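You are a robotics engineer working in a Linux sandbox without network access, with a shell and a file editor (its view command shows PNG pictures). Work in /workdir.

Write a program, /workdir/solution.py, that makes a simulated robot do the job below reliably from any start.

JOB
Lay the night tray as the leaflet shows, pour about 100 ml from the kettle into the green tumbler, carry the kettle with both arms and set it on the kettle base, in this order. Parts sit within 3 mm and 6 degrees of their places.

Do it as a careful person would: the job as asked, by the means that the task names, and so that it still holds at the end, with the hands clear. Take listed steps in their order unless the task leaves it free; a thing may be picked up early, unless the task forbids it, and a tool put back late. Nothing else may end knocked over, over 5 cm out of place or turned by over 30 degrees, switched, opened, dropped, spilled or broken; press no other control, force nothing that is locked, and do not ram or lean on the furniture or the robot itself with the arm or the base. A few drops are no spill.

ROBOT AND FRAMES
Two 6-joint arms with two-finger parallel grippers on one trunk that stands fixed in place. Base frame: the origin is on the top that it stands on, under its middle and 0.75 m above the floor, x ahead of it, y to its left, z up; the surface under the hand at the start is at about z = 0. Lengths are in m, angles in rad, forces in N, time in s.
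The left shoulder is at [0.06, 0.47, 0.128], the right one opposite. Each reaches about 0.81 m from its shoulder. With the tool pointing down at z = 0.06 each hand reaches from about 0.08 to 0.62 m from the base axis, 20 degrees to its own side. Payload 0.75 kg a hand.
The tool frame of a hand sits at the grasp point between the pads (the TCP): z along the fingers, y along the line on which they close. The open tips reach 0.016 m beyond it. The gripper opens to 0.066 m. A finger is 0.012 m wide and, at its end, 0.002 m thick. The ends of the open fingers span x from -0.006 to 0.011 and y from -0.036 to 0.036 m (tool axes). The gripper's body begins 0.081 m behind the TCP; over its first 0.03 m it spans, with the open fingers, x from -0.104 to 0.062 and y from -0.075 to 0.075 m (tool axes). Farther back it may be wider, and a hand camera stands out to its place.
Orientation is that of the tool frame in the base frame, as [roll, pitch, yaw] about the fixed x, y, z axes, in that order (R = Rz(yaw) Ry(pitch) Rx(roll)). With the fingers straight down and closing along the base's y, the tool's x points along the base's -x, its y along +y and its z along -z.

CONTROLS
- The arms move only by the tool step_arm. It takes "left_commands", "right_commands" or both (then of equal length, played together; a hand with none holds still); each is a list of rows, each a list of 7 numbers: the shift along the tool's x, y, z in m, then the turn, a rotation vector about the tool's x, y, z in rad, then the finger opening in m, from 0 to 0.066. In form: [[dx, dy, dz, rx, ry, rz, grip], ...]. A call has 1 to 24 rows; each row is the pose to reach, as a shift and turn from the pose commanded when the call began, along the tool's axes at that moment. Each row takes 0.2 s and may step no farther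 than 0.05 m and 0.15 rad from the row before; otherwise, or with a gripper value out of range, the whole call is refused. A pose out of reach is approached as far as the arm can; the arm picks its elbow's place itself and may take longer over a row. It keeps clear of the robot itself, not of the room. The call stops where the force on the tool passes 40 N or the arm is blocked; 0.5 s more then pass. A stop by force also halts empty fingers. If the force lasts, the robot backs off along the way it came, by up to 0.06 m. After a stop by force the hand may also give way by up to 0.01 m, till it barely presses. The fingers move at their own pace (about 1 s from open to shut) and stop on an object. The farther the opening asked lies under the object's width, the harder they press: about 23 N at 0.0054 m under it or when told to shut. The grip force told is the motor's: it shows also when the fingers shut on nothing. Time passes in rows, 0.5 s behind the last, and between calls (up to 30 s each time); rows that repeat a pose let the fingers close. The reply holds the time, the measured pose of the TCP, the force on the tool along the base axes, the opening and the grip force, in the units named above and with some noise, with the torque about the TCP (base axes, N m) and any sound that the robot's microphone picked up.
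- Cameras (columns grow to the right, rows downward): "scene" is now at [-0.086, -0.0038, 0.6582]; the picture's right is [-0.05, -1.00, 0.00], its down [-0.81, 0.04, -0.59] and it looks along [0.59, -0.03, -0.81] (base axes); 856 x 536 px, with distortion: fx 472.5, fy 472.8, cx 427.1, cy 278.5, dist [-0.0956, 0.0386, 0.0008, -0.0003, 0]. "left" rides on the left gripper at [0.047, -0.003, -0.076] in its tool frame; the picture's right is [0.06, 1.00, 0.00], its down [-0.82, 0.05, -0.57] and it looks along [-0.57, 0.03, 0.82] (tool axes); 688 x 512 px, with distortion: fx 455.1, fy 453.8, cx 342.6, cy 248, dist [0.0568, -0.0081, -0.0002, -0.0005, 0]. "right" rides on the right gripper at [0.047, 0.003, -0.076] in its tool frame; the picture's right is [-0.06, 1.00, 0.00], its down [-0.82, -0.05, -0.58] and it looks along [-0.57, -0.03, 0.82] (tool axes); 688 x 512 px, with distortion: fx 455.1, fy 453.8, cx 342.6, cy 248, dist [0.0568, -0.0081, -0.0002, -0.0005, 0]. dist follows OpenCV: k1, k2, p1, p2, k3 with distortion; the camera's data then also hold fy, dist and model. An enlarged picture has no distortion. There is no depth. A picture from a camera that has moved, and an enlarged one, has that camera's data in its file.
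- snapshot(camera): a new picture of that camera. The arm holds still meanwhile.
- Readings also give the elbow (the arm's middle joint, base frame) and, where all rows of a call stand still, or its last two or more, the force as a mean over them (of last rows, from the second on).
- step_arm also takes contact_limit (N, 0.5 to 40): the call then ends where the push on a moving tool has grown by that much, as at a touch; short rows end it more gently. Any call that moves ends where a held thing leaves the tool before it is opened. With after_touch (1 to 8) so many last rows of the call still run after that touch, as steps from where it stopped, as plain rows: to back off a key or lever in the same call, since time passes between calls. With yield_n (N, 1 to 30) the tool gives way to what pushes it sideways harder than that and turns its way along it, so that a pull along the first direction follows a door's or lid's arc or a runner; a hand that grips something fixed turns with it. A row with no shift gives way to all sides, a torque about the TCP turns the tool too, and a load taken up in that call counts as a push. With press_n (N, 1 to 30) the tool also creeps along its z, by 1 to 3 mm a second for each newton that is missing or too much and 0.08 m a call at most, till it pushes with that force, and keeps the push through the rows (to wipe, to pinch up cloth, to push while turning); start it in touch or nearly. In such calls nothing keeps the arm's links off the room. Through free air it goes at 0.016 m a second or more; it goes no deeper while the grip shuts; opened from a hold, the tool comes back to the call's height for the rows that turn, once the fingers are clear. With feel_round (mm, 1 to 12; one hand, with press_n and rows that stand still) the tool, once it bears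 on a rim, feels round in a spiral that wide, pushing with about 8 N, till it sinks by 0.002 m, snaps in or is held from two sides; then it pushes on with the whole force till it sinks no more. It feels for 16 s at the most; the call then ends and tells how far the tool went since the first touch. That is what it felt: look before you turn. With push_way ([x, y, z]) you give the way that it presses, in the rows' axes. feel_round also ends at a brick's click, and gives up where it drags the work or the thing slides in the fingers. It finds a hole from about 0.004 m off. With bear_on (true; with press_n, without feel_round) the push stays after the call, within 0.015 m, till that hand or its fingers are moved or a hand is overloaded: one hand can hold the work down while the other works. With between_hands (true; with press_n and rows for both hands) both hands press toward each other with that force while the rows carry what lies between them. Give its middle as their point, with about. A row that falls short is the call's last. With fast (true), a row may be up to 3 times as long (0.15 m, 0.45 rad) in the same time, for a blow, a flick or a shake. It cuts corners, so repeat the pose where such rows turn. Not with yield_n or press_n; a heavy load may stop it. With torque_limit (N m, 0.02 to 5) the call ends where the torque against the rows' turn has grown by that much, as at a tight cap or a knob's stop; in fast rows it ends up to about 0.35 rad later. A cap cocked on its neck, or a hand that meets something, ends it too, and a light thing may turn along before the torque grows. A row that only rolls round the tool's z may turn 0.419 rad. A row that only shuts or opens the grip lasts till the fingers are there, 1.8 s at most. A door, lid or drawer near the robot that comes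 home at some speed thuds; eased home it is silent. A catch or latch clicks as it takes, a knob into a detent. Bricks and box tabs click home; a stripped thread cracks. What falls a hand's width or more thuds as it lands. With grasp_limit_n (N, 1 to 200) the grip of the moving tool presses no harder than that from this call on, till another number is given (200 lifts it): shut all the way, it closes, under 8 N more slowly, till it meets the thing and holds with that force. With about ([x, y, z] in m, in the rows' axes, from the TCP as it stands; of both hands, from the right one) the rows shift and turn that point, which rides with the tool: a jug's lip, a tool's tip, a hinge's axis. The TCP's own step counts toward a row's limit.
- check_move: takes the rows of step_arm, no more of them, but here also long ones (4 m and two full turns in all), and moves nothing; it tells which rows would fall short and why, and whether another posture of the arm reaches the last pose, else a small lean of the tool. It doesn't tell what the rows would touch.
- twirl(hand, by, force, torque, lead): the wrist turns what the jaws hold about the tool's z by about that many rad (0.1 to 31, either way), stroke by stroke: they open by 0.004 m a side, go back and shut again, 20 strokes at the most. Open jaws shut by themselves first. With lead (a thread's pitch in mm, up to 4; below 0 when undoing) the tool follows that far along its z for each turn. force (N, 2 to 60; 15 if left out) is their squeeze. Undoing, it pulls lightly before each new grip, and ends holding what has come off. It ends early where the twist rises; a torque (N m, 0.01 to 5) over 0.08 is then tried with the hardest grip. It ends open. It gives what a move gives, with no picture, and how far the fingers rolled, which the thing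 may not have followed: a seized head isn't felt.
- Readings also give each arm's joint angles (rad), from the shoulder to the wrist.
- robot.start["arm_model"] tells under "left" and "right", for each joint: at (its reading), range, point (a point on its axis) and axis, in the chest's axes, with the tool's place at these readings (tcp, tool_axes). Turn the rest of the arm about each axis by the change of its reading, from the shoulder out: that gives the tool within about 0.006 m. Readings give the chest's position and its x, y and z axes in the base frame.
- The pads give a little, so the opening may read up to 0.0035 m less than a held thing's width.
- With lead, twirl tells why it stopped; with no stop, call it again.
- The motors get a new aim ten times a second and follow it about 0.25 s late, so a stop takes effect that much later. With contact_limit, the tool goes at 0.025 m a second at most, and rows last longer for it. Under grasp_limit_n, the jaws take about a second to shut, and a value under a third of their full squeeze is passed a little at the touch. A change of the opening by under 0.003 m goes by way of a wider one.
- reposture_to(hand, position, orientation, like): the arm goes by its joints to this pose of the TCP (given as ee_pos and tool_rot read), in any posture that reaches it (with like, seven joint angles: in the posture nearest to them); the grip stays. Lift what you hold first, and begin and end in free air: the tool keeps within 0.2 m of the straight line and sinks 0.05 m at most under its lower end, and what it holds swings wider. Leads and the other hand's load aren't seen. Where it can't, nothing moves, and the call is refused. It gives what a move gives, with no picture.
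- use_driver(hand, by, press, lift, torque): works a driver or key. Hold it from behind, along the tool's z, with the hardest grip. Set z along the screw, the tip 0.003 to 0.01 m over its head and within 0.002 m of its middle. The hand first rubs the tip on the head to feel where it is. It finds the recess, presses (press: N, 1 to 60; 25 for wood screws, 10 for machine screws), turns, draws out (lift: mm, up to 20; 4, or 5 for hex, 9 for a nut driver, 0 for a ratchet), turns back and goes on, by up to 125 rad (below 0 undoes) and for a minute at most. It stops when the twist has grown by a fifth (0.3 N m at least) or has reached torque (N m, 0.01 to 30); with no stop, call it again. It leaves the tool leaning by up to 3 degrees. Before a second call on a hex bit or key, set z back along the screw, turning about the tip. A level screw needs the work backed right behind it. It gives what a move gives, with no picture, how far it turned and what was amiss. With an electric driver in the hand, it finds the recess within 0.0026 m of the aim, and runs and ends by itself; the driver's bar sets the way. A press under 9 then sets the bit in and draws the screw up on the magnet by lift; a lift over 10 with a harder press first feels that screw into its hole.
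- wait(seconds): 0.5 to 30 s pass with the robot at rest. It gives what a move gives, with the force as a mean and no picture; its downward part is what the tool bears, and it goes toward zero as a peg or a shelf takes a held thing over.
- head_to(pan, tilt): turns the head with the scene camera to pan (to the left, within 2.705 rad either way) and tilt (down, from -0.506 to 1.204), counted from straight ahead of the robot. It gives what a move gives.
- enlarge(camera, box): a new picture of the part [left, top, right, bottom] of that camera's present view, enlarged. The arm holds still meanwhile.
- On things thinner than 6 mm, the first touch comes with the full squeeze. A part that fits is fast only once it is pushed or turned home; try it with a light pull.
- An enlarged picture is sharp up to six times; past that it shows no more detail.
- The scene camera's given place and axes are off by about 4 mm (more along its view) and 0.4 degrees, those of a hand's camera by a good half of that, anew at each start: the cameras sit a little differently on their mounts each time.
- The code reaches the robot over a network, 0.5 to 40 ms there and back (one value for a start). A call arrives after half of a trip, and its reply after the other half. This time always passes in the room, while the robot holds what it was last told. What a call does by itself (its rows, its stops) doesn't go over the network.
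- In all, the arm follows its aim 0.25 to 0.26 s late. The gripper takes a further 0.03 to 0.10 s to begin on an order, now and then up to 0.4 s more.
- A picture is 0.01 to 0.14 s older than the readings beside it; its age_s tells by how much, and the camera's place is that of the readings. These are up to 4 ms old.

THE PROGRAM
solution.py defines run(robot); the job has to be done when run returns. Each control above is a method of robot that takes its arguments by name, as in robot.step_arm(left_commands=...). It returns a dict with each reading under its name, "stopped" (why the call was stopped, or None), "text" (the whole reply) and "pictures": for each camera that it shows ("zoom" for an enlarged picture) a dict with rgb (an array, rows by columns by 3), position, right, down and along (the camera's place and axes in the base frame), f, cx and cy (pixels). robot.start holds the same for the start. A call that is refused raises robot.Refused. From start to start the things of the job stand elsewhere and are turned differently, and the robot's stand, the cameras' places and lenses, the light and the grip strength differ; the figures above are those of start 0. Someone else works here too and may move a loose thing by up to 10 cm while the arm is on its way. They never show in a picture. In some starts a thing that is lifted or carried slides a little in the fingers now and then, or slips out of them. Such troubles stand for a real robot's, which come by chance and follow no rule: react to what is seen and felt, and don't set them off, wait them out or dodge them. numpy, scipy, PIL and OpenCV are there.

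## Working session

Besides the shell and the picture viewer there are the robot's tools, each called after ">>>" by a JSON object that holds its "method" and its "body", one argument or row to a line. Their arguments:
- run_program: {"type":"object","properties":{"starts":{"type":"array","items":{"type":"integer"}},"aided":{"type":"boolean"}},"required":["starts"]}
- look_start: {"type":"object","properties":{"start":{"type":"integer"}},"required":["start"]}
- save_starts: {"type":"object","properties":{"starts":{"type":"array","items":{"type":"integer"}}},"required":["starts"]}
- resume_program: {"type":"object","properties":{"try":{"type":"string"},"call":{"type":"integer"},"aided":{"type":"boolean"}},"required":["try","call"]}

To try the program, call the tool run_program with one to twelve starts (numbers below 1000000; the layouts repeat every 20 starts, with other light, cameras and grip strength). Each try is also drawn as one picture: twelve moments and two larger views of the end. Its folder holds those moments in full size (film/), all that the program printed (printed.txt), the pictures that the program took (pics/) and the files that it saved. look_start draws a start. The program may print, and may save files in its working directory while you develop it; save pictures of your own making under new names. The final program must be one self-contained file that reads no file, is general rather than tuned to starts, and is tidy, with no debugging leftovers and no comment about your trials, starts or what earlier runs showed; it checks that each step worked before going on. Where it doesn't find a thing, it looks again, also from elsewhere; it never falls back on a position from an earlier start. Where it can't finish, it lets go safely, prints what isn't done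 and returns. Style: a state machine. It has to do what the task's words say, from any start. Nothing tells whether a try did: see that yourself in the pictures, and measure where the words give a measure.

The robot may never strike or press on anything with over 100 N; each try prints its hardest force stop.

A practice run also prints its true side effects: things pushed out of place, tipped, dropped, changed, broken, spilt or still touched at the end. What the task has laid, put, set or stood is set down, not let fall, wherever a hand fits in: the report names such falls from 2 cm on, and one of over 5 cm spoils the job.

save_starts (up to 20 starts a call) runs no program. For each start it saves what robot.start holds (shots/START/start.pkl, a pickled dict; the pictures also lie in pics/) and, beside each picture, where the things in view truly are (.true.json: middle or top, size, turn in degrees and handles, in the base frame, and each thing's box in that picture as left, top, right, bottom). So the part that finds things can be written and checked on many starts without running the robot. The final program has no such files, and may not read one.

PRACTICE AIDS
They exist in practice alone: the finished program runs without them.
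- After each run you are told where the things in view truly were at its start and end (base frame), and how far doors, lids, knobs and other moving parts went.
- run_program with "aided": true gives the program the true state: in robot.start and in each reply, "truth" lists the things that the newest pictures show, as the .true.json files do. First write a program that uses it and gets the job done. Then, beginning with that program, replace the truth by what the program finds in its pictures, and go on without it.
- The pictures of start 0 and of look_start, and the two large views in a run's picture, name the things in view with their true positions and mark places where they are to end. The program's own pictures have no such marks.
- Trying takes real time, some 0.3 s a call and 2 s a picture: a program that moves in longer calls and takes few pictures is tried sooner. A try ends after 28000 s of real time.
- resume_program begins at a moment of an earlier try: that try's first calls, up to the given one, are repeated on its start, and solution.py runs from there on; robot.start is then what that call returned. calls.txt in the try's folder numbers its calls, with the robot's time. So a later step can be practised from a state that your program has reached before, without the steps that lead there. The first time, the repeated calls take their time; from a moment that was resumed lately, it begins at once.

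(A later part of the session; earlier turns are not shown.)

>>> {"method": "run_program", "body": {
  "starts": [9,29],
  "aided": true
}}

```text
start 9: the program crashed; ended at 90 s after 46 calls; force stops 0; side effects: kettle tipped; kettle is still touched; picture: runs/007_start9/film.png
truly, at the start (base frame, m): bamboo night tray middle [0.26, 0.16, 0.008], turned -90.0 degrees; green tumbler middle [0.304, -0.026, 0.063], turned -169.0 degrees; camomile tin middle [0.464, 0.047, 0.031], turned 31.0 degrees; mini honey jar middle [0.157, 0.08, 0.023], turned 143.0 degrees; card holder middle [0.225, -0.22, 0.023], turned -90.0 degrees; good night card middle [0.305, -0.22, 0.038], turned -90.0 degrees; kettle middle [0.482, 0.258, 0.108], turned -93.0 degrees; kettle base middle [0.483, 0.285, 0.012], turned -93.0 degrees; kettle switch middle [0.478, 0.184, 0.197], turned to 0.0 degrees (shut 0.0, open 14.0); kettle lid middle [0.484, 0.286, 0.192], turned to -0.0 degrees (shut 0.0, open 80.0); mug middle [0.26, -0.445, 0.043], turned -125.0 degrees; lid middle [0.535, -0.62, 0.21], turned -80.0 degrees; mug middle [0.3, -0.585, 0.043], turned -140.0 degrees; sugar pot middle [0.425, -0.545, 0.021], turned -90.0 degrees; still water bottle middle [0.535, -0.62, 0.107], turned -80.0 degrees; teaspoon middle [0.2, -0.645, 0.007], turned 94.0 degrees
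truly, at the end (base frame, m): bamboo night tray middle [0.26, 0.16, 0.008], turned -90.0 degrees; green tumbler middle [0.304, -0.026, 0.063], turned -169.0 degrees; camomile tin middle [0.47, 0.05, 0.031], turned 25.0 degrees; mini honey jar middle [0.157, 0.08, 0.023], turned 143.0 degrees; card holder middle [0.225, -0.22, 0.023], turned -90.0 degrees; good night card middle [0.305, -0.22, 0.038], turned -90.0 degrees; kettle middle [0.432, 0.185, 0.208], turned -98.0 degrees; kettle base middle [0.483, 0.286, 0.012], turned -93.0 degrees; kettle switch middle [0.365, 0.16, 0.299], turned to -0.0 degrees (shut 0.0, open 14.0); kettle lid middle [0.381, 0.246, 0.247], turned to -0.0 degrees (shut 0.0, open 80.0); kettle cord middle [0.592, 0.156, 0.004]; glass middle [0.405, 0.444, 0.05], turned -70.0 degrees; night board middle [0.265, -0.135, 0.011], turned -90.0 degrees; night tray leaflet middle [0.512, -0.275, 0.133], turned -90.0 degrees; kettle plug middle [0.679, 0.41, 0.07], turned -90.0 degrees; spray trigger middle [0.452, 0.596, 0.167], turned to -0.0 degrees (shut 0.0, open 20.0)
truly, parts that move: kettle switch turns from 0 (shut) to 14 (open) degrees: 0 at the start, 0 to 0 on the way, -0 at the end; kettle lid turns from 0 (shut) to 80 (open) degrees: -0 at the start, -0 to -0 on the way, -0 at the end; spray trigger turns from 0 (shut) to 20 (open) degrees: -0 at the start, -0 to -0 on the way, -0 at the end; hair dryer switch slides from 0 (shut) to 12 (open) mm: -0 at the start, -0 to -0 on the way, -0 at the end; kettle socket switch turns from 0 (shut) to 14 (open) degrees: 14 at the start, 14 to 14 on the way, 14 at the end
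5. -295.   66.   25.]  ('l', 0.0388, 31.8, [-5.04, 12.93, -6.49]) ('r', 0.034, 30.7, [-0.57, -23.75, -3.96])
lift m 1.1 err [  0.   1.   3. -91.  17.   9.] E [  10.   11.   16. -332.   73.   29.]  ('l', 0.0391, 31.6, [1.48, 12.1, -1.34]) ('r', 0.034, 31.4, [-0.48, -26.16, -5.61])
lift m 1.1 err [  0.   0.   2. -59.  16.   2.] E [  10.   11.   17. -356.   79.   30.]  ('l', 0.0388, 32.5, [3.29, 12.68, -0.4]) ('r', 0.034, 30.8, [0.67, -23.25, -5.76])
carry m 1.1 err [ -2.  -3.  10. -31.   6.  -6.] E [   9.    9.   24. -378.   83.   26.]  ('l', 0.0391, 31.8, [3.43, 9.83, -6.78]) ('r', 0.0343, 30.5, [12.99, -0.42, 1.12])
carry m 1.1 err [-3. -3. -0. -6.  6. -4.] E [   7.    7.   24. -382.   88.   23.]  ('l', 0.0391, 31.8, [2.0, 8.32, -6.08]) ('r', 0.0343, 31.5, [12.34, -1.44, 0.08])
carry m 1.1 err [ -7.  -5.  -2. -16.   8. -19.] E [   2.    4.   23. -393.   93.   10.]  ('l', 0.0391, 32.0, None) ('r', 0.0343, 31.1, None)
STOP stopped in row 4 (right hand): the arm was blocked; the commanded pose is now the measured one
carry m 1.1 err [ -37.   -1.   26.  253.  298. -219.] E [ -24.    3.   41. -215.  302. -144.]  ('l', 0.036, 29.0, None) ('r', 0.036, 28.8, None)
STOP stopped in row 20 (right hand): the arm was blocked; the commanded pose is now the measured one
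over m 1.1 err [ -58.  -26.   27.  478.  518. -444.] E [ -65.  -15.   59.  119.  664. -455.]  ('l', 0.032, 29.5, None) ('r', 0.0377, 32.4, None)
Traceback (most recent call last):
  File "solution.py", line 153, in run
    try:(kettle if abs(robot.start['pictures']['scene']['f']-406.1)<.01 else friction)(robot,g)
        ~~~~~~~~~~~~~~~~~~~~~~~~~~~~~~~~~~~~~~~~~~~~~~~~~~~~~~~~~~~~~~~~~~~~~~~~~~~~~~^^^^^^^^^
  File "solution.py", line 132, in kettle
    for k in range(1,8):step(kp(s1+(s2-s1)*k/7,2*k),1.1,'over')
                        ~~~~^^^^^^^^^^^^^^^^^^^^^^^^^^^^^^^^^^^
  File "solution.py", line 123, in step
    T=pose(p=c)@twist(E)@pose(p=-c)@Kd@G[h];q=qdes(h,T);Q[h]=q+jac(h,q)[:3].T@f[h]/KP
                                              ~~~~^^^^^
  File "solution.py", line 86, in qdes
    def qdes(h,T): return ik(h,inv(twist(CAL[h][6:]))@T)-CAL[h][:6]
                          ~~~~~~~~~~~~~~~~~~~~~~~~~~~~~~^~~~~~~~~~~
TypeError: unsupported operand type(s) for -: 'NoneType' and 'float'

start 29: the program ran to its end; ended at 326 s after 175 calls; force stops 0; side effects: none; picture: runs/007_start29/film.png
truly, at the start (base frame, m): bamboo night tray middle [0.26, 0.16, 0.008], turned -90.0 degrees; green tumbler middle [0.304, -0.026, 0.063], turned -169.0 degrees; camomile tin middle [0.464, 0.047, 0.031], turned 31.0 degrees; mini honey jar middle [0.157, 0.08, 0.023], turned 143.0 degrees; card holder middle [0.225, -0.22, 0.023], turned -90.0 degrees; good night card middle [0.305, -0.22, 0.038], turned -90.0 degrees; kettle middle [0.482, 0.258, 0.108], turned -93.0 degrees; kettle base middle [0.483, 0.285, 0.012], turned -93.0 degrees; kettle lid middle [0.484, 0.286, 0.192], turned to -0.0 degrees (shut 0.0, open 80.0); kettle switch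 middle [0.478, 0.184, 0.197], turned to 0.0 degrees (shut 0.0, open 14.0); mug middle [0.26, -0.445, 0.043], turned -125.0 degrees; lid middle [0.535, -0.62, 0.21], turned -80.0 degrees; mug middle [0.3, -0.585, 0.043], turned -140.0 degrees; sugar pot middle [0.425, -0.545, 0.021], turned -90.0 degrees; lid middle [0.53, -0.73, 0.21], turned -110.0 degrees; still water bottle middle [0.535, -0.62, 0.107], turned -80.0 degrees
truly, at the end (base frame, m): bamboo night tray middle [0.26, 0.16, 0.008], turned -90.0 degrees; green tumbler middle [0.304, -0.026, 0.063], turned -169.0 degrees; camomile tin middle [0.464, 0.047, 0.031], turned 31.0 degrees; mini honey jar middle [0.157, 0.08, 0.023], turned 143.0 degrees; card holder middle [0.225, -0.22, 0.023], turned -90.0 degrees; good night card middle [0.305, -0.22, 0.038], turned -90.0 degrees; kettle middle [0.482, 0.258, 0.108], turned -93.0 degrees; kettle base middle [0.483, 0.285, 0.012], turned -93.0 degrees; night board middle [0.265, -0.135, 0.011], turned -90.0 degrees; kettle switch middle [0.478, 0.184, 0.197], turned to 0.0 degrees (shut 0.0, open 14.0); kettle lid middle [0.484, 0.286, 0.192], turned to -0.0 degrees (shut 0.0, open 80.0); glass middle [0.405, 0.444, 0.05], turned -70.0 degrees; night tray leaflet middle [0.512, -0.275, 0.133], turned -90.0 degrees; kettle cord middle [0.592, 0.156, 0.004]; spray bottle middle [0.43, 0.589, 0.103], turned -162.0 degrees; left desk drawer middle [0.12, 0.478, -0.122], slid to 0.0 (shut 0.0, open 0.35)
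truly, parts that move: kettle lid turns from 0 (shut) to 80 (open) degrees: -0 at the start, -0 to -0 on the way, -0 at the end; kettle switch turns from 0 (shut) to 14 (open) degrees: 0 at the start, 0 to 0 on the way, 0 at the end; spray trigger turns from 0 (shut) to 20 (open) degrees: -0 at the start, -0 to -0 on the way, -0 at the end; hair dryer switch slides from 0 (shut) to 12 (open) mm: -0 at the start, -0 to -0 on the way, -0 at the end; left desk drawer slides from 0 (shut) to 350 (open) mm: 0 at the start, 0 to 0 on the way, 0 at the end
```

```bash
cd /workdir; ls; ls dev runs
```

```text
dev
mont.py
pics
runs
shots
solution.py
src
start0
v
dev:
base.py
cal.pkl
cal9.py
e1.py
e2.py
e3.py
e4.py
show.py
vis.py

runs:
002_start0
003_start0
004_start29
004_start9
005_start9
006_start9
007_start29
007_start9
```

```bash
cd /workdir; cat dev/base.py; cat dev/e4.py
```

```text
import math, time, pickle, os
import numpy as np, cv2
from scipy.spatial.transform import Rotation as Rot
np.set_printoptions(precision=4,suppress=True,linewidth=160)
def rx(a): c,s=math.cos(a),math.sin(a); return np.array([[1,0,0],[0,c,-s],[0,s,c]])
def ry(a): c,s=math.cos(a),math.sin(a); return np.array([[c,0,s],[0,1,0],[-s,0,c]])
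def rz(a): c,s=math.cos(a),math.sin(a); return np.array([[c,-s,0],[s,c,0],[0,0,1]])
def pose(R=None,p=(0,0,0)):
    T=np.eye(4)
    if R is not None:T[:3,:3]=R
    T[:3,3]=p;return T
def inv(T): return pose(T[:3,:3].T,-T[:3,:3].T@T[:3,3])
def rvec(R): return Rot.from_matrix(R).as_rotvec()
def rmat(v): return cv2.Rodrigues(np.asarray(v,float))[0]
SG={'left':-1,'right':1}
L1=math.hypot(.05955,.3);A1=math.atan2(.05955,.3);L2=.3;L3=.1997
def shoulder(side): return np.array([.06,-.47*SG[side],.128])
# q: unsigned convention (right-arm convention for both arms)
def q_of(side,j):
    s=SG[side];return np.array([s*j[0],j[1],j[3],s*j[4],j[5],s*j[6]])
def j_of(side,q):
    s=SG[side];return [s*q[0],q[1],0.,q[2],s*q[3],q[4],s*q[5]]
def chain(side,q):
    p=shoulder(side);A=rz(q[0]);ax=[np.array([0,0,1.]),A[:,1],A[:,1]];A=A@ry(q[1])
    e=p+A@[.05955,0,.3];A=A@ry(q[2]-math.pi/2);w=e+A[:,0]*L2;ax.append(A[:,0])
    A=A@rx(q[3]);ax.append(A[:,1]);A=A@ry(q[4]);ax.append(A[:,0]);A=A@rx(q[5])
    return pose(A@ry(math.pi/2),w+A[:,0]*L3),np.array([p,p,e,w,w,w]),np.array(ax)
def fk(side,q): return chain(side,q)[0]
def jac(side,q):
    T,P,A=chain(side,q);return np.vstack([np.cross(A,T[:3,3]-P).T,A.T])
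def wrap(a): return (a+math.pi)%(2*math.pi)-math.pi
def ik(side,T,flip=False):
    w=T[:3,3]-T[:3,2]*L3-shoulder(side);q0=math.atan2(w[1],w[0]);r=math.hypot(w[0],w[1]);d=math.hypot(r,w[2])
    if d>L1+L2-1e-4:return None
    a=math.acos((L1*L1+d*d-L2*L2)/(2*L1*d));b=math.acos((L1*L1+L2*L2-d*d)/(2*L1*L2))
    q1=math.pi/2-math.atan2(w[2],r)-a-A1;q2=math.pi-b+A1
    M=(rz(q0)@ry(q1+q2-math.pi/2)).T@T[:3,:3]@ry(-math.pi/2)
    q4=math.acos(np.clip(M[0,0],-1,1));s=1
    if flip:q4=-q4;s=-1
    return np.array([q0,q1,q2,math.atan2(s*M[1,0],-s*M[2,0]),q4,math.atan2(s*M[0,1],s*M[0,2])])
def read_T(r,side): return pose(Rot.from_euler('xyz',r[side+'_tool_rot']).as_matrix(),r[side+'_ee_pos'])
def down(p,yaw=0,tilt=0,taz=0):
    """tool down, camera toward -x at yaw 0; tilted so that z leans toward azimuth taz"""
    R=rz(taz)@ry(-tilt)@rz(-taz)@rz(yaw)@np.diag([-1,1,-1.]);return pose(R,p)
class Rig:
    def __init__(s,robot):
        s.robot=robot;s.r=robot.start;s.log=[];s.grip={'left':.066,'right':.066}
        s.cmd={h:read_T(s.r,h) for h in SG};s.shots=[]
    def q(s,h): return q_of(h,s.r[h+'_joint angles'])
    def note(s,tag):
        s.log.append(dict(tag=tag,cmd={h:s.cmd[h].copy() for h in SG},r={k:v for k,v in s.r.items() if k!='pictures'}))
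    def rows(s,h,Ts):
        return [[*(inv(s.cmd[h])@T)[:3,3],*rvec((inv(s.cmd[h])@T)[:3,:3]),s.grip[h]] for T in Ts]
    def play(s,paths,tag='',**kw):
        n=max(len(v) for v in paths.values())
        for i in range(0,n,20):
            part={h:(v+[v[-1]]*(n-len(v)))[i:i+20] for h,v in paths.items()}
            s.r=s.robot.step_arm(**{h+'_commands':s.rows(h,v) for h,v in part.items()},**kw)
            for h,v in part.items():s.cmd[h]=v[-1]
            if s.r['stopped']:print('STOP',s.r['stopped']);break
        s.note(tag)
    def line(s,h,T,step=.04,ang=.12,A=None):
        A=s.cmd[h] if A is None else A;d=T[:3,3]-A[:3,3];v=rvec(A[:3,:3].T@T[:3,:3])
        n=max(1,int(np.ceil(max(np.linalg.norm(d)/step,np.linalg.norm(v)/ang))))
        return [pose(A[:3,:3]@rmat(v*k/n),A[:3,3]+d*k/n) for k in range(1,n+1)]
    def go(s,h,T,tag='',hold=0,step=.04,**kw): s.play({h:s.line(h,T,step)+[T]*hold},tag,**kw)
    def wait(s,t,tag='wait'): s.r=s.robot.wait(seconds=t);s.note(tag)
    def snap(s,cam,tag='',box=None):
        r=s.robot.snapshot(camera=cam) if box is None else s.robot.enlarge(camera=cam,box=box)
        p=r['pictures'][cam if box is None else 'zoom']
        s.shots.append(dict(tag=tag,cam=cam,pic=p,r={k:v for k,v in s.r.items() if k!='pictures'},truth=r.get('truth'),cmd={h:s.cmd[h].copy() for h in SG}))
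        return p
    def zoom(s,P,size,tag=''):
        p=s.scene;d=np.array(P)-p['position'];z=d@p['along'];x,y=d@p['right']/z,d@p['down']/z
        k=1+p['dist'][0]*(x*x+y*y)+p['dist'][1]*(x*x+y*y)**2
        u,v=p['f']*x*k+p['cx'],p['f']*y*k+p['cy'];w=p['f']*size/z/2
        return s.snap('scene',tag,[max(0,int(u-w*1.6)),max(0,int(v-w)),min(856,int(u+w*1.6)),min(536,int(v+w))])
    def save(s): pickle.dump(dict(log=s.log,shots=s.shots,start={k:v for k,v in s.robot.start.items()}),open('data.pkl','wb'))
def repost(g,h,T,tag='repost'):
    g.r=g.robot.reposture_to(hand=h,position=list(T[:3,3]),orientation=list(Rot.from_matrix(T[:3,:3]).as_euler('xyz')),like=j_of(h,ik(h,T)))
    g.cmd[h]=T;g.note(tag)
def park(h): return down([.26,-.42*SG[h],.33],0)
CAL={'left':np.array([-19.7462,-10.2792,-5.0712,31.9687,-31.3286,14.9452,-6.1302,0.8242,-1.8008,7.5895,11.0268,2.7228])*1e-3,
'right':np.array([-13.9323,-12.4464,-2.2104,53.6334,-0.8883,-16.8066,-0.0581,-3.1291,0.1254,-0.8275,8.4856,-0.3543])*1e-3}
def twist(x): return pose(rmat(x[3:6]),x[:3])
def qdes(h,T): return ik(h,inv(twist(CAL[h][6:]))@T)-CAL[h][:6]
def true(g,h): return twist(CAL[h][6:])@fk(h,g.q(h)+CAL[h][:6])
def jmove(g,Q,tag='',hold=2,st=.06,n=1):
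    qa={h:ik(h,g.cmd[h]) for h in Q};m=max(n,max(int(np.abs(Q[h]-qa[h]).max()/st)+1 for h in Q))
    g.play({h:[fk(h,qa[h]+(Q[h]-qa[h])*k/m) for k in range(1,m+1)]+[fk(h,Q[h])]*hold for h in Q},tag)
def reach(g,h,T,it=2):
    q=qdes(h,T);jmove(g,{h:q})
    for i in range(it): jmove(g,{h:ik(h,g.cmd[h])+q-g.q(h)})
def frame(z,y):
    z=np.array(z,float);z/=np.linalg.norm(z);y=np.array(y,float);y-=z*(y@z);y/=np.linalg.norm(y);return np.array([np.cross(y,z),y,z]).T
KP=np.array([43,265,227,78,37,10.4])
def kettle(robot,g):
    g.r=robot.head_to(pan=0,tilt=.9);g.scene=g.snap('scene','all')
    K=pose(rz(math.radians(-93)),[.4835,.285,0]);G={}
    a=math.radians(15);G['left']=pose(frame([math.sin(a),0,-math.cos(a)],[0,-1,0]),[.068,0,.190])
    a=math.radians(28);b=math.radians(10);G['right']=pose(frame([-math.cos(a)*math.cos(b),math.sin(a)*math.cos(b),-math.sin(b)],[0,-1,0]),[.119,-.001,.105])
    for h in SG:
        for k in range(2):
            q=qdes(h,K@G[h]);print(h,q)
            if abs(q[5])>1.6:G[h]=G[h]@pose(rz(math.pi))
    reach(g,'left',pose(p=[-.03,0,.1])@K@G['left'],0);reach(g,'left',K@G['left']@pose(p=[0,0,-.04]));reach(g,'left',K@G['left']);g.snap('left','pre')
    reach(g,'right',pose(p=[-.1,-.12,.16])@K@G['right'],0);reach(g,'right',pose(p=[0,0,.08])@K@G['right']@pose(p=[0,0,-.05]),0);reach(g,'right',K@G['right']@pose(p=[0,0,-.04]));reach(g,'right',K@G['right']);g.snap('right','pre')
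    g.grip={h:0 for h in SG};g.play({h:[g.cmd[h]]*6 for h in SG},'shut')
    def say(t): print(t,*[(h[0],g.r[h+'_grip_width'],g.r[h+'_gripper_force'],g.r.get(h+'_mean force')) for h in SG])
    say('shut');g.zoom([.48,.22,.15],.33,'k')
    G={h:inv(K)@true(g,h) for h in SG};P={h:G[h][:3,3]+G[h][:3,2]*.003 for h in SG};E=np.zeros(6)
    def where():
        A=[];B=[];W=[]
        for h in SG:
            T=true(g,h)
            for d,w in(([0,0,.003],1),([0,.03,.003],.3),([0,-.03,.003],.3)):A.append(G[h][:3,:3]@d+G[h][:3,3]);B.append(T[:3,:3]@d+T[:3,3]);W.append(w)
        A,B,W=map(np.array,(A,B,W));a=W@A/W.sum();b=W@B/W.sum();R=Rot.align_vectors(B-b,A-a,W)[0].as_matrix();return pose(R,b-R@a)
    def step(Kd,m,tag,gain=.7):
        nonlocal E
        Q={};com=Kd[:3,:3]@[.003,0,.075]+Kd[:3,3];pa,pb=[Kd[:3,:3]@P[h]+Kd[:3,3] for h in('left','right')];F=np.array([0,0,9.81*m]);d=pb-pa
        fb=np.cross(np.cross(com-pa,F),d)/(d@d);fb=fb+.4*((F-2*fb)@d)/(d@d)*d;f={'left':F-fb,'right':fb};c=(pa+pb)/2
        for h in SG:
            T=pose(p=c)@twist(E)@pose(p=-c)@Kd@G[h];q=qdes(h,T);Q[h]=q+jac(h,q)[:3].T@f[h]/KP
        jmove(g,Q,tag,st=.03,n=2);Km=where();D=pose(p=-c)@Kd@inv(Km)@pose(p=c);e=np.r_[D[:3,3],rvec(D[:3,:3])];E=E+gain*e
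        print(tag,'m',m,'err',(e*1e3).round(0),'E',(E*1e3).round(0),end=' ');say('')
    for m,z in((.4,.003),(.8,.006),(1.1,.01),(1.1,.02),(1.1,.03),(1.1,.03),(1.1,.03)):step(pose(p=[0,0,z])@K,m,'lift',.4)
    g.zoom([.48,.22,.15],.33,'k');g.snap('left','held');g.snap('right','held')
    for k in range(1,5):step(pose(p=[-.03*k,-.01*k,.03+.025*k])@K,1.1,'carry')
    g.zoom([.38,.22,.2],.36,'k')
    S=np.array([-.077,0,.179]);K1=pose(p=[-.12,-.04,.13])@K;s1=K1[:3,:3]@S+K1[:3,3];s2=np.array([.304,-.03,.30])
    def kp(s,th): R=K[:3,:3]@ry(-math.radians(th));return pose(R,s-R@S)
    for k in range(1,8):step(kp(s1+(s2-s1)*k/7,2*k),1.1,'over')
    g.zoom([.3,-.08,.17],.36,'k')
    for th,z in((18,.27),(22,.24),(26,.22),(30,.2),(33,.19),(36,.18),(39,.175),(42,.17),(45,.165),(48,.16),(51,.16),(54,.155),(57,.15),(60,.15),(63,.15),(66,.15)):
        step(kp(np.array([.304,-.035,z]),th),1.1,'tilt%d'%th);g.zoom([.304,-.05,.09],.2,'pour%d'%th)
        t=[o for o in g.shots[-1]['truth'] if o['name'] in('kettle','green tumbler')];print('   ',t,g.r['text'].split('head pan')[1][20:])
        if any(k not in('name','centre','size','yaw','tilt','foot_top_z','handles') for o in t for k in o) and th>60:break
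    step(kp(np.array([.304,-.035,.2]),35),1.1,'back');g.zoom([.304,-.03,.07],.14,'after')
def friction(robot,g):
    rng=np.random.default_rng(0)
    Q={'right':ik('right',down([.25,-.0,.2],1,.2,1.2)),'left':ik('left',down([.25,.25,.2],-.8))};jmove(g,Q)
    for k in list(range(1,16))+list(range(14,-22,-1))+list(range(-20,1)):jmove(g,{h:Q[h]+k*.002*np.array([1,1.5,-1,1,1,1]) for h in SG},'ramp',hold=0)
    B=np.array([.008,.028,-.014,.008,.012,.012])
    for k in range(25):
        d=rng.normal(0,.004,6);g.play({h:[fk(h,Q[h]+d+B*a*(-1)**i) for i,a in enumerate(np.r_[np.linspace(1,.2,12),0,0])] for h in SG},'dither')
    for k in range(25):
        d=rng.normal(0,.004,6);g.play({h:[fk(h,Q[h]+d-B*a) for a in(1.5,2.2,2.2,1.5,.8,0,0,0)] for h in SG},'oneside')
    for k in range(25):
        d=rng.normal(0,.004,6);g.play({h:[fk(h,Q[h]+d+B*a*(-1)**i) for i,a in enumerate(np.r_[np.linspace(1.6,.4,20)])] for h in SG},'x');g.play({h:[fk(h,Q[h]+d)] for h in SG},'dither2')
def run(robot):
    g=Rig(robot)
    for h in SG: repost(g,h,park(h))
    try:(kettle if abs(robot.start['pictures']['scene']['f']-406.1)<.01 else friction)(robot,g)
    finally:g.save()
```

```bash
cd /workdir; cat runs/007_start9/printed.txt | cut -c1-260 | head -60; cat dev/show.py; cat dev/vis.py
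```

```text
left [-0.4209  0.4045  1.162  -0.2774  1.5109 -1.9609]
left [-0.4209  0.4045  1.162  -0.2774  1.5109  1.1807]
right [ 0.9967  1.0002  0.9277  2.8294  0.1795 -2.977 ]
right [0.9967 1.0002 0.9277 2.8294 0.1795 0.1646]
shut ('l', 0.0391, 32.2, [1.16, -0.77, -0.03]) ('r', 0.0343, 30.8, [-1.56, -2.25, 0.1])
lift m 0.4 err [ 0.  1.  4. -9.  9. -7.] E [ 0.  0.  1. -3.  4. -3.]  ('l', 0.0391, 32.0, [-2.98, 8.79, 0.24]) ('r', 0.0333, 28.6, [2.33, -4.25, 6.59])
lift m 0.8 err [   5.    4.    8. -107.   20.    6.] E [  2.   2.   5. -46.  12.  -0.]  ('l', 0.0388, 31.9, [-10.27, 16.25, -7.94]) ('r', 0.0333, 27.7, [3.75, -9.11, 1.0])
lift m 1.1 err [   9.    9.   11. -228.   40.   18.] E [   6.    6.    9. -137.   28.    7.]  ('l', 0.0391, 32.4, [-10.05, 16.64, -11.03]) ('r', 0.034, 29.5, [4.41, -16.76, 2.6])
lift m 1.1 err [   7.    9.   10. -247.   60.   31.] E [   9.    9.   13. -236.   52.   20.]  ('l', 0.0388, 31.6, [-2.17, 10.73, -8.3]) ('r', 0.034, 30.5, [8.2, -10.7, 0.37])
lift m 1.1 err [   3.    4.    5. -149.   36.   14.] E [  10.   11.   15. -295.   66.   25.]  ('l', 0.0388, 31.8, [-5.04, 12.93, -6.49]) ('r', 0.034, 30.7, [-0.57, -23.75, -3.96])
lift m 1.1 err [  0.   1.   3. -91.  17.   9.] E [  10.   11.   16. -332.   73.   29.]  ('l', 0.0391, 31.6, [1.48, 12.1, -1.34]) ('r', 0.034, 31.4, [-0.48, -26.16, -5.61])
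lift m 1.1 err [  0.   0.   2. -59.  16.   2.] E [  10.   11.   17. -356.   79.   30.]  ('l', 0.0388, 32.5, [3.29, 12.68, -0.4]) ('r', 0.034, 30.8, [0.67, -23.25, -5.76])
carry m 1.1 err [ -2.  -3.  10. -31.   6.  -6.] E [   9.    9.   24. -378.   83.   26.]  ('l', 0.0391, 31.8, [3.43, 9.83, -6.78]) ('r', 0.0343, 30.5, [12.99, -0.42, 1.12])
carry m 1.1 err [-3. -3. -0. -6.  6. -4.] E [   7.    7.   24. -382.   88.   23.]  ('l', 0.0391, 31.8, [2.0, 8.32, -6.08]) ('r', 0.0343, 31.5, [12.34, -1.44, 0.08])
carry m 1.1 err [ -7.  -5.  -2. -16.   8. -19.] E [   2.    4.   23. -393.   93.   10.]  ('l', 0.0391, 32.0, None) ('r', 0.0343, 31.1, None)
STOP stopped in row 4 (right hand): the arm was blocked; the commanded pose is now the measured one
carry m 1.1 err [ -37.   -1.   26.  253.  298. -219.] E [ -24.    3.   41. -215.  302. -144.]  ('l', 0.036, 29.0, None) ('r', 0.036, 28.8, None)
STOP stopped in row 20 (right hand): the arm was blocked; the commanded pose is now the measured one
over m 1.1 err [ -58.  -26.   27.  478.  518. -444.] E [ -65.  -15.   59.  119.  664. -455.]  ('l', 0.032, 29.5, None) ('r', 0.0377, 32.4, None)
Traceback (most recent call last):
  File "solution.py", line 153, in run
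    try:(kettle if abs(robot.start['pictures']['scene']['f']-406.1)<.01 else friction)(robot,g)
        ~~~~~~~~~~~~~~~~~~~~~~~~~~~~~~~~~~~~~~~~~~~~~~~~~~~~~~~~~~~~~~~~~~~~~~~~~~~~~~^^^^^^^^^
  File "solution.py", line 132, in kettle
    for k in range(1,8):step(kp(s1+(s2-s1)*k/7,2*k),1.1,'over')
                        ~~~~^^^^^^^^^^^^^^^^^^^^^^^^^^^^^^^^^^^
  File "solution.py", line 123, in step
    T=pose(p=c)@twist(E)@pose(p=-c)@Kd@G[h];q=qdes(h,T);Q[h]=q+jac(h,q)[:3].T@f[h]/KP
                                              ~~~~^^^^^
  File "solution.py", line 86, in qdes
    def qdes(h,T): return ik(h,inv(twist(CAL[h][6:]))@T)-CAL[h][:6]
                          ~~~~~~~~~~~~~~~~~~~~~~~~~~~~~~^~~~~~~~~~~
TypeError: unsupported operand type(s) for -: 'NoneType' and 'float'
import sys,pickle,cv2,numpy as np,re
sys.path.insert(0,'/workdir');from mont import montage
# show.py run tagregex cols width [slice] [gain]
D=pickle.load(open(sys.argv[1]+'/data.pkl','rb'))
S=[(i,s) for i,s in enumerate(D['shots']) if re.search(sys.argv[2],s['tag']+':'+s['cam'])]
if len(sys.argv)>5:S=eval('S['+sys.argv[5]+']')
gain=float(sys.argv[6]) if len(sys.argv)>6 else 1
ims=[]
for i,s in S:
    im=np.clip(s['pic']['rgb'][:,:,::-1]*gain,0,255).astype(np.uint8).copy();cv2.putText(im,f"{i} {s['tag']}",(5,25),0,.8,(0,255,255),2);ims.append(im)
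montage(ims,'/workdir/v/a.png',int(sys.argv[3]),int(sys.argv[4]) or None);print(len(ims))
from base import *
class Cam:
    def __init__(s,pic,T=None):
        s.rgb=pic['rgb'];s.f=np.array([pic['f'],pic.get('fy',pic['f'])]);s.c=np.array([pic['cx'],pic['cy']]);s.dist=pic.get('dist')
        R=np.array([pic['right'],pic['down'],pic['along']]).T;u,_,v=np.linalg.svd(R);s.T=pose(u@v,pic['position']) if T is None else T
    def pix(s,C):
        z=np.maximum(C[...,2],1e-3);x=C[...,0]/z;y=C[...,1]/z
        if s.dist is not None:
            k1,k2,p1,p2,k3=s.dist;r=np.minimum(x*x+y*y,3);k=1+r*(k1+r*(k2+r*k3))
            x,y=x*k+2*p1*x*y+p2*(r+2*x*x),y*k+p1*(r+2*y*y)+2*p2*x*y
        return np.stack([x,y],-1)*s.f+s.c
    def proj(s,P): return s.pix((np.asarray(P)-s.T[:3,3])@s.T[:3,:3])
    def ray(s,uv):
        uv=np.asarray(uv,float).reshape(-1,1,2);K=np.array([[s.f[0],0,s.c[0]],[0,s.f[1],s.c[1]],[0,0,1]])
        n=cv2.undistortPoints(uv,K,s.dist if s.dist is not None else np.zeros(5))[:,0];return np.c_[n,np.ones(len(n))]@s.T[:3,:3].T
    def onz(s,uv,z):
        d=s.ray(uv);return s.T[:3,3]+d*((z-s.T[2,3])/d[:,2])[:,None]
def app(T,P): return P@T[:3,:3].T+T[:3,3]
def twist(x): return pose(rmat(x[3:6]),x[:3])
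def rrect(cx,cy,w,h,r,z,step=.004):
    P=[];N=[]
    for k,(sx,sy) in enumerate([(1,1),(-1,1),(-1,-1),(1,-1)]):
        c=np.array([cx+sx*(w/2-r),cy+sy*(h/2-r)]);m=8 if r>.003 else 0
        for a in (k+(np.arange(m)+.5)/max(m,1))*math.pi/2:P.append(c+r*np.array([math.cos(a),math.sin(a)]));N.append([math.cos(a),math.sin(a)])
        a=(k+1)*math.pi/2;n=np.array([math.cos(a),math.sin(a)]);L=(w if k%2==0 else h)-2*r;m=step if isinstance(step,int) else int(L/step)
        if L>1e-6:
            for t in (np.arange(m)+.5)/max(m,1):P.append(c+r*n+np.array([-n[1],n[0]])*L*(.04+.92*t));N.append(n)
    P=np.array(P);N=np.array(N);return np.c_[P,np.full(len(P),z)],np.c_[N,np.zeros(len(N))]
def ring(cx,cy,r,z,m=36):
    a=np.arange(m)*2*math.pi/m;N=np.c_[np.cos(a),np.sin(a),0*a];return N*r+[cx,cy,z],N
def search(img,uv,n,R,pol):
    """img float gray/colour; returns offset, strength"""
    t=np.arange(-R-1,R+1.01,.5);tn=np.c_[-n[:,1],n[:,0]];S=0
    for o in(-1.5,0,1.5):
        X=(uv[:,None]+n[:,None]*t[None,:,None]+tn[:,None]*o).astype(np.float32);S=S+cv2.remap(img,X[...,0],X[...,1],cv2.INTER_LINEAR,borderMode=cv2.BORDER_REPLICATE)/3
    G=S[:,2:]-S[:,:-2];t=t[1:-1]
    if G.ndim==3:G=np.linalg.norm(G,axis=2)
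    else:G=np.where(pol[:,None]==0,abs(G),G*pol[:,None])
    k=np.clip((G*np.exp(-.5*(t/R)**2)).argmax(1),1,len(t)-2);i=np.arange(len(k));a,b,c=G[i,k-1],G[i,k],G[i,k+1]
    return t[k]+.5*np.clip(.5*(a-c)/np.minimum(a-2*b+c,-1e-6),-1,1),b
def draw(cam,P,col=(0,255,0),im=None,sc=1,gain=1.5):
    if im is None:im=cv2.resize(np.clip(cam.rgb[:,:,::-1]*gain,0,255).astype(np.uint8),None,fx=sc,fy=sc,interpolation=cv2.INTER_CUBIC)
    for u in (cam.proj(P)+.5)*sc-.5:
        if abs(u).max()<1e4:cv2.circle(im,(int(u[0]*16),int(u[1]*16)),18,col,-1,cv2.LINE_AA,4)
    return im
def gray(cam,s=.8): return cv2.GaussianBlur(np.log(cam.rgb.astype(np.float32)@np.float32([.5,.4,.1])+12),(0,0),s)
def fit(x0,model,cams,sig,Rs,imgs=None,verbose=False,masks=None):
    """model(x)-> list per cam of (P world, D tangent world, pol, vis)"""
    x=np.array(x0,float);imgs=imgs or [gray(c) for c in cams];sig=np.array(sig,float)
    for R in Rs:
        M=model(x);obs=[]
        for j,(c,im,(P,D,pol,vis)) in enumerate(zip(cams,imgs,M)):
            uv=c.proj(P);t=c.proj(P+D*1e-4)-uv;t/=np.linalg.norm(t,axis=1)[:,None]+1e-12;n=np.c_[-t[:,1],t[:,0]]
            h,w=im.shape[:2];ok=vis&(uv[:,0]>3)&(uv[:,0]<w-4)&(uv[:,1]>3)&(uv[:,1]<h-4)
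            if masks is not None and masks[j] is not None: ok&=~masks[j][np.clip(uv[:,1],0,h-1).astype(int),np.clip(uv[:,0],0,w-1).astype(int)]
            o,s=search(im,uv[ok],n[ok],R,pol[ok]);obs.append((ok,uv[ok]+n[ok]*o[:,None],n[ok],np.clip(s/.06,0,1)))
        W=np.concatenate([o[3] for o in obs])
        def res(x): return np.concatenate([((c.proj(m[0][o[0]])-o[1])*o[2]).sum(1) for c,m,o in zip(cams,model(x),obs)])
        r=res(x);J=np.array([(res(x+np.eye(len(x))[k]*1e-5)-r)/1e-5 for k in range(len(x))]).T;d=np.zeros(len(x))
        for it in range(8):
            e=r+J@d;s=max(.3,R/(2+it));w=W/(1+(e/s)**2)**2/max(1,s)**2
            H=J.T@(J*w[:,None])+np.diag(sig**-2.);d=-np.linalg.solve(H,J.T@(w*r)+(x-x0)/sig**2)
        x=x+d
    e=r+J@d
    return x,((abs(e)<.7)*W).sum()/len(e),np.median(abs(e)),np.sqrt(np.diag(np.linalg.inv(H))),len(e)
TG=np.array([-75,0,54.5,8,24,46,85,26,41.7,50,-35,61.3,25.2,12,10,120])*1e-3
def tray_edges(g=TG):
    L=[rrect(0,0,.25,g[15],g[13],.015,14)];sg=[1]
    for z,s in((.015,-1),(.015-g[14],2)):
        L+=[ring(g[0],g[1],g[2]/2,z),rrect(g[3],g[4],g[5],g[5],0,z,8),ring(g[6],g[7],g[8]/2,z),rrect(g[9],g[10],g[11],g[12],0,z,8)];sg+=[s]*4
    P=np.vstack([l[0] for l in L]);N=np.vstack([l[1] for l in L]);k=np.concatenate([np.full(len(l[0]),s) for l,s in zip(L,sg)])
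    return P,N,k
def tray_view(T,cam,E):
    P,N,k=E;Pw=app(T,P);Nw=N@T[:3,:3].T;D=np.cross(T[:3,2],Nw);v=Pw-cam.T[:3,3];v/=np.linalg.norm(v,axis=1)[:,None]
    return Pw,D,np.where(k==-1,1.,-1.),(k!=2)|((Nw*v).sum(1)>.25)
```

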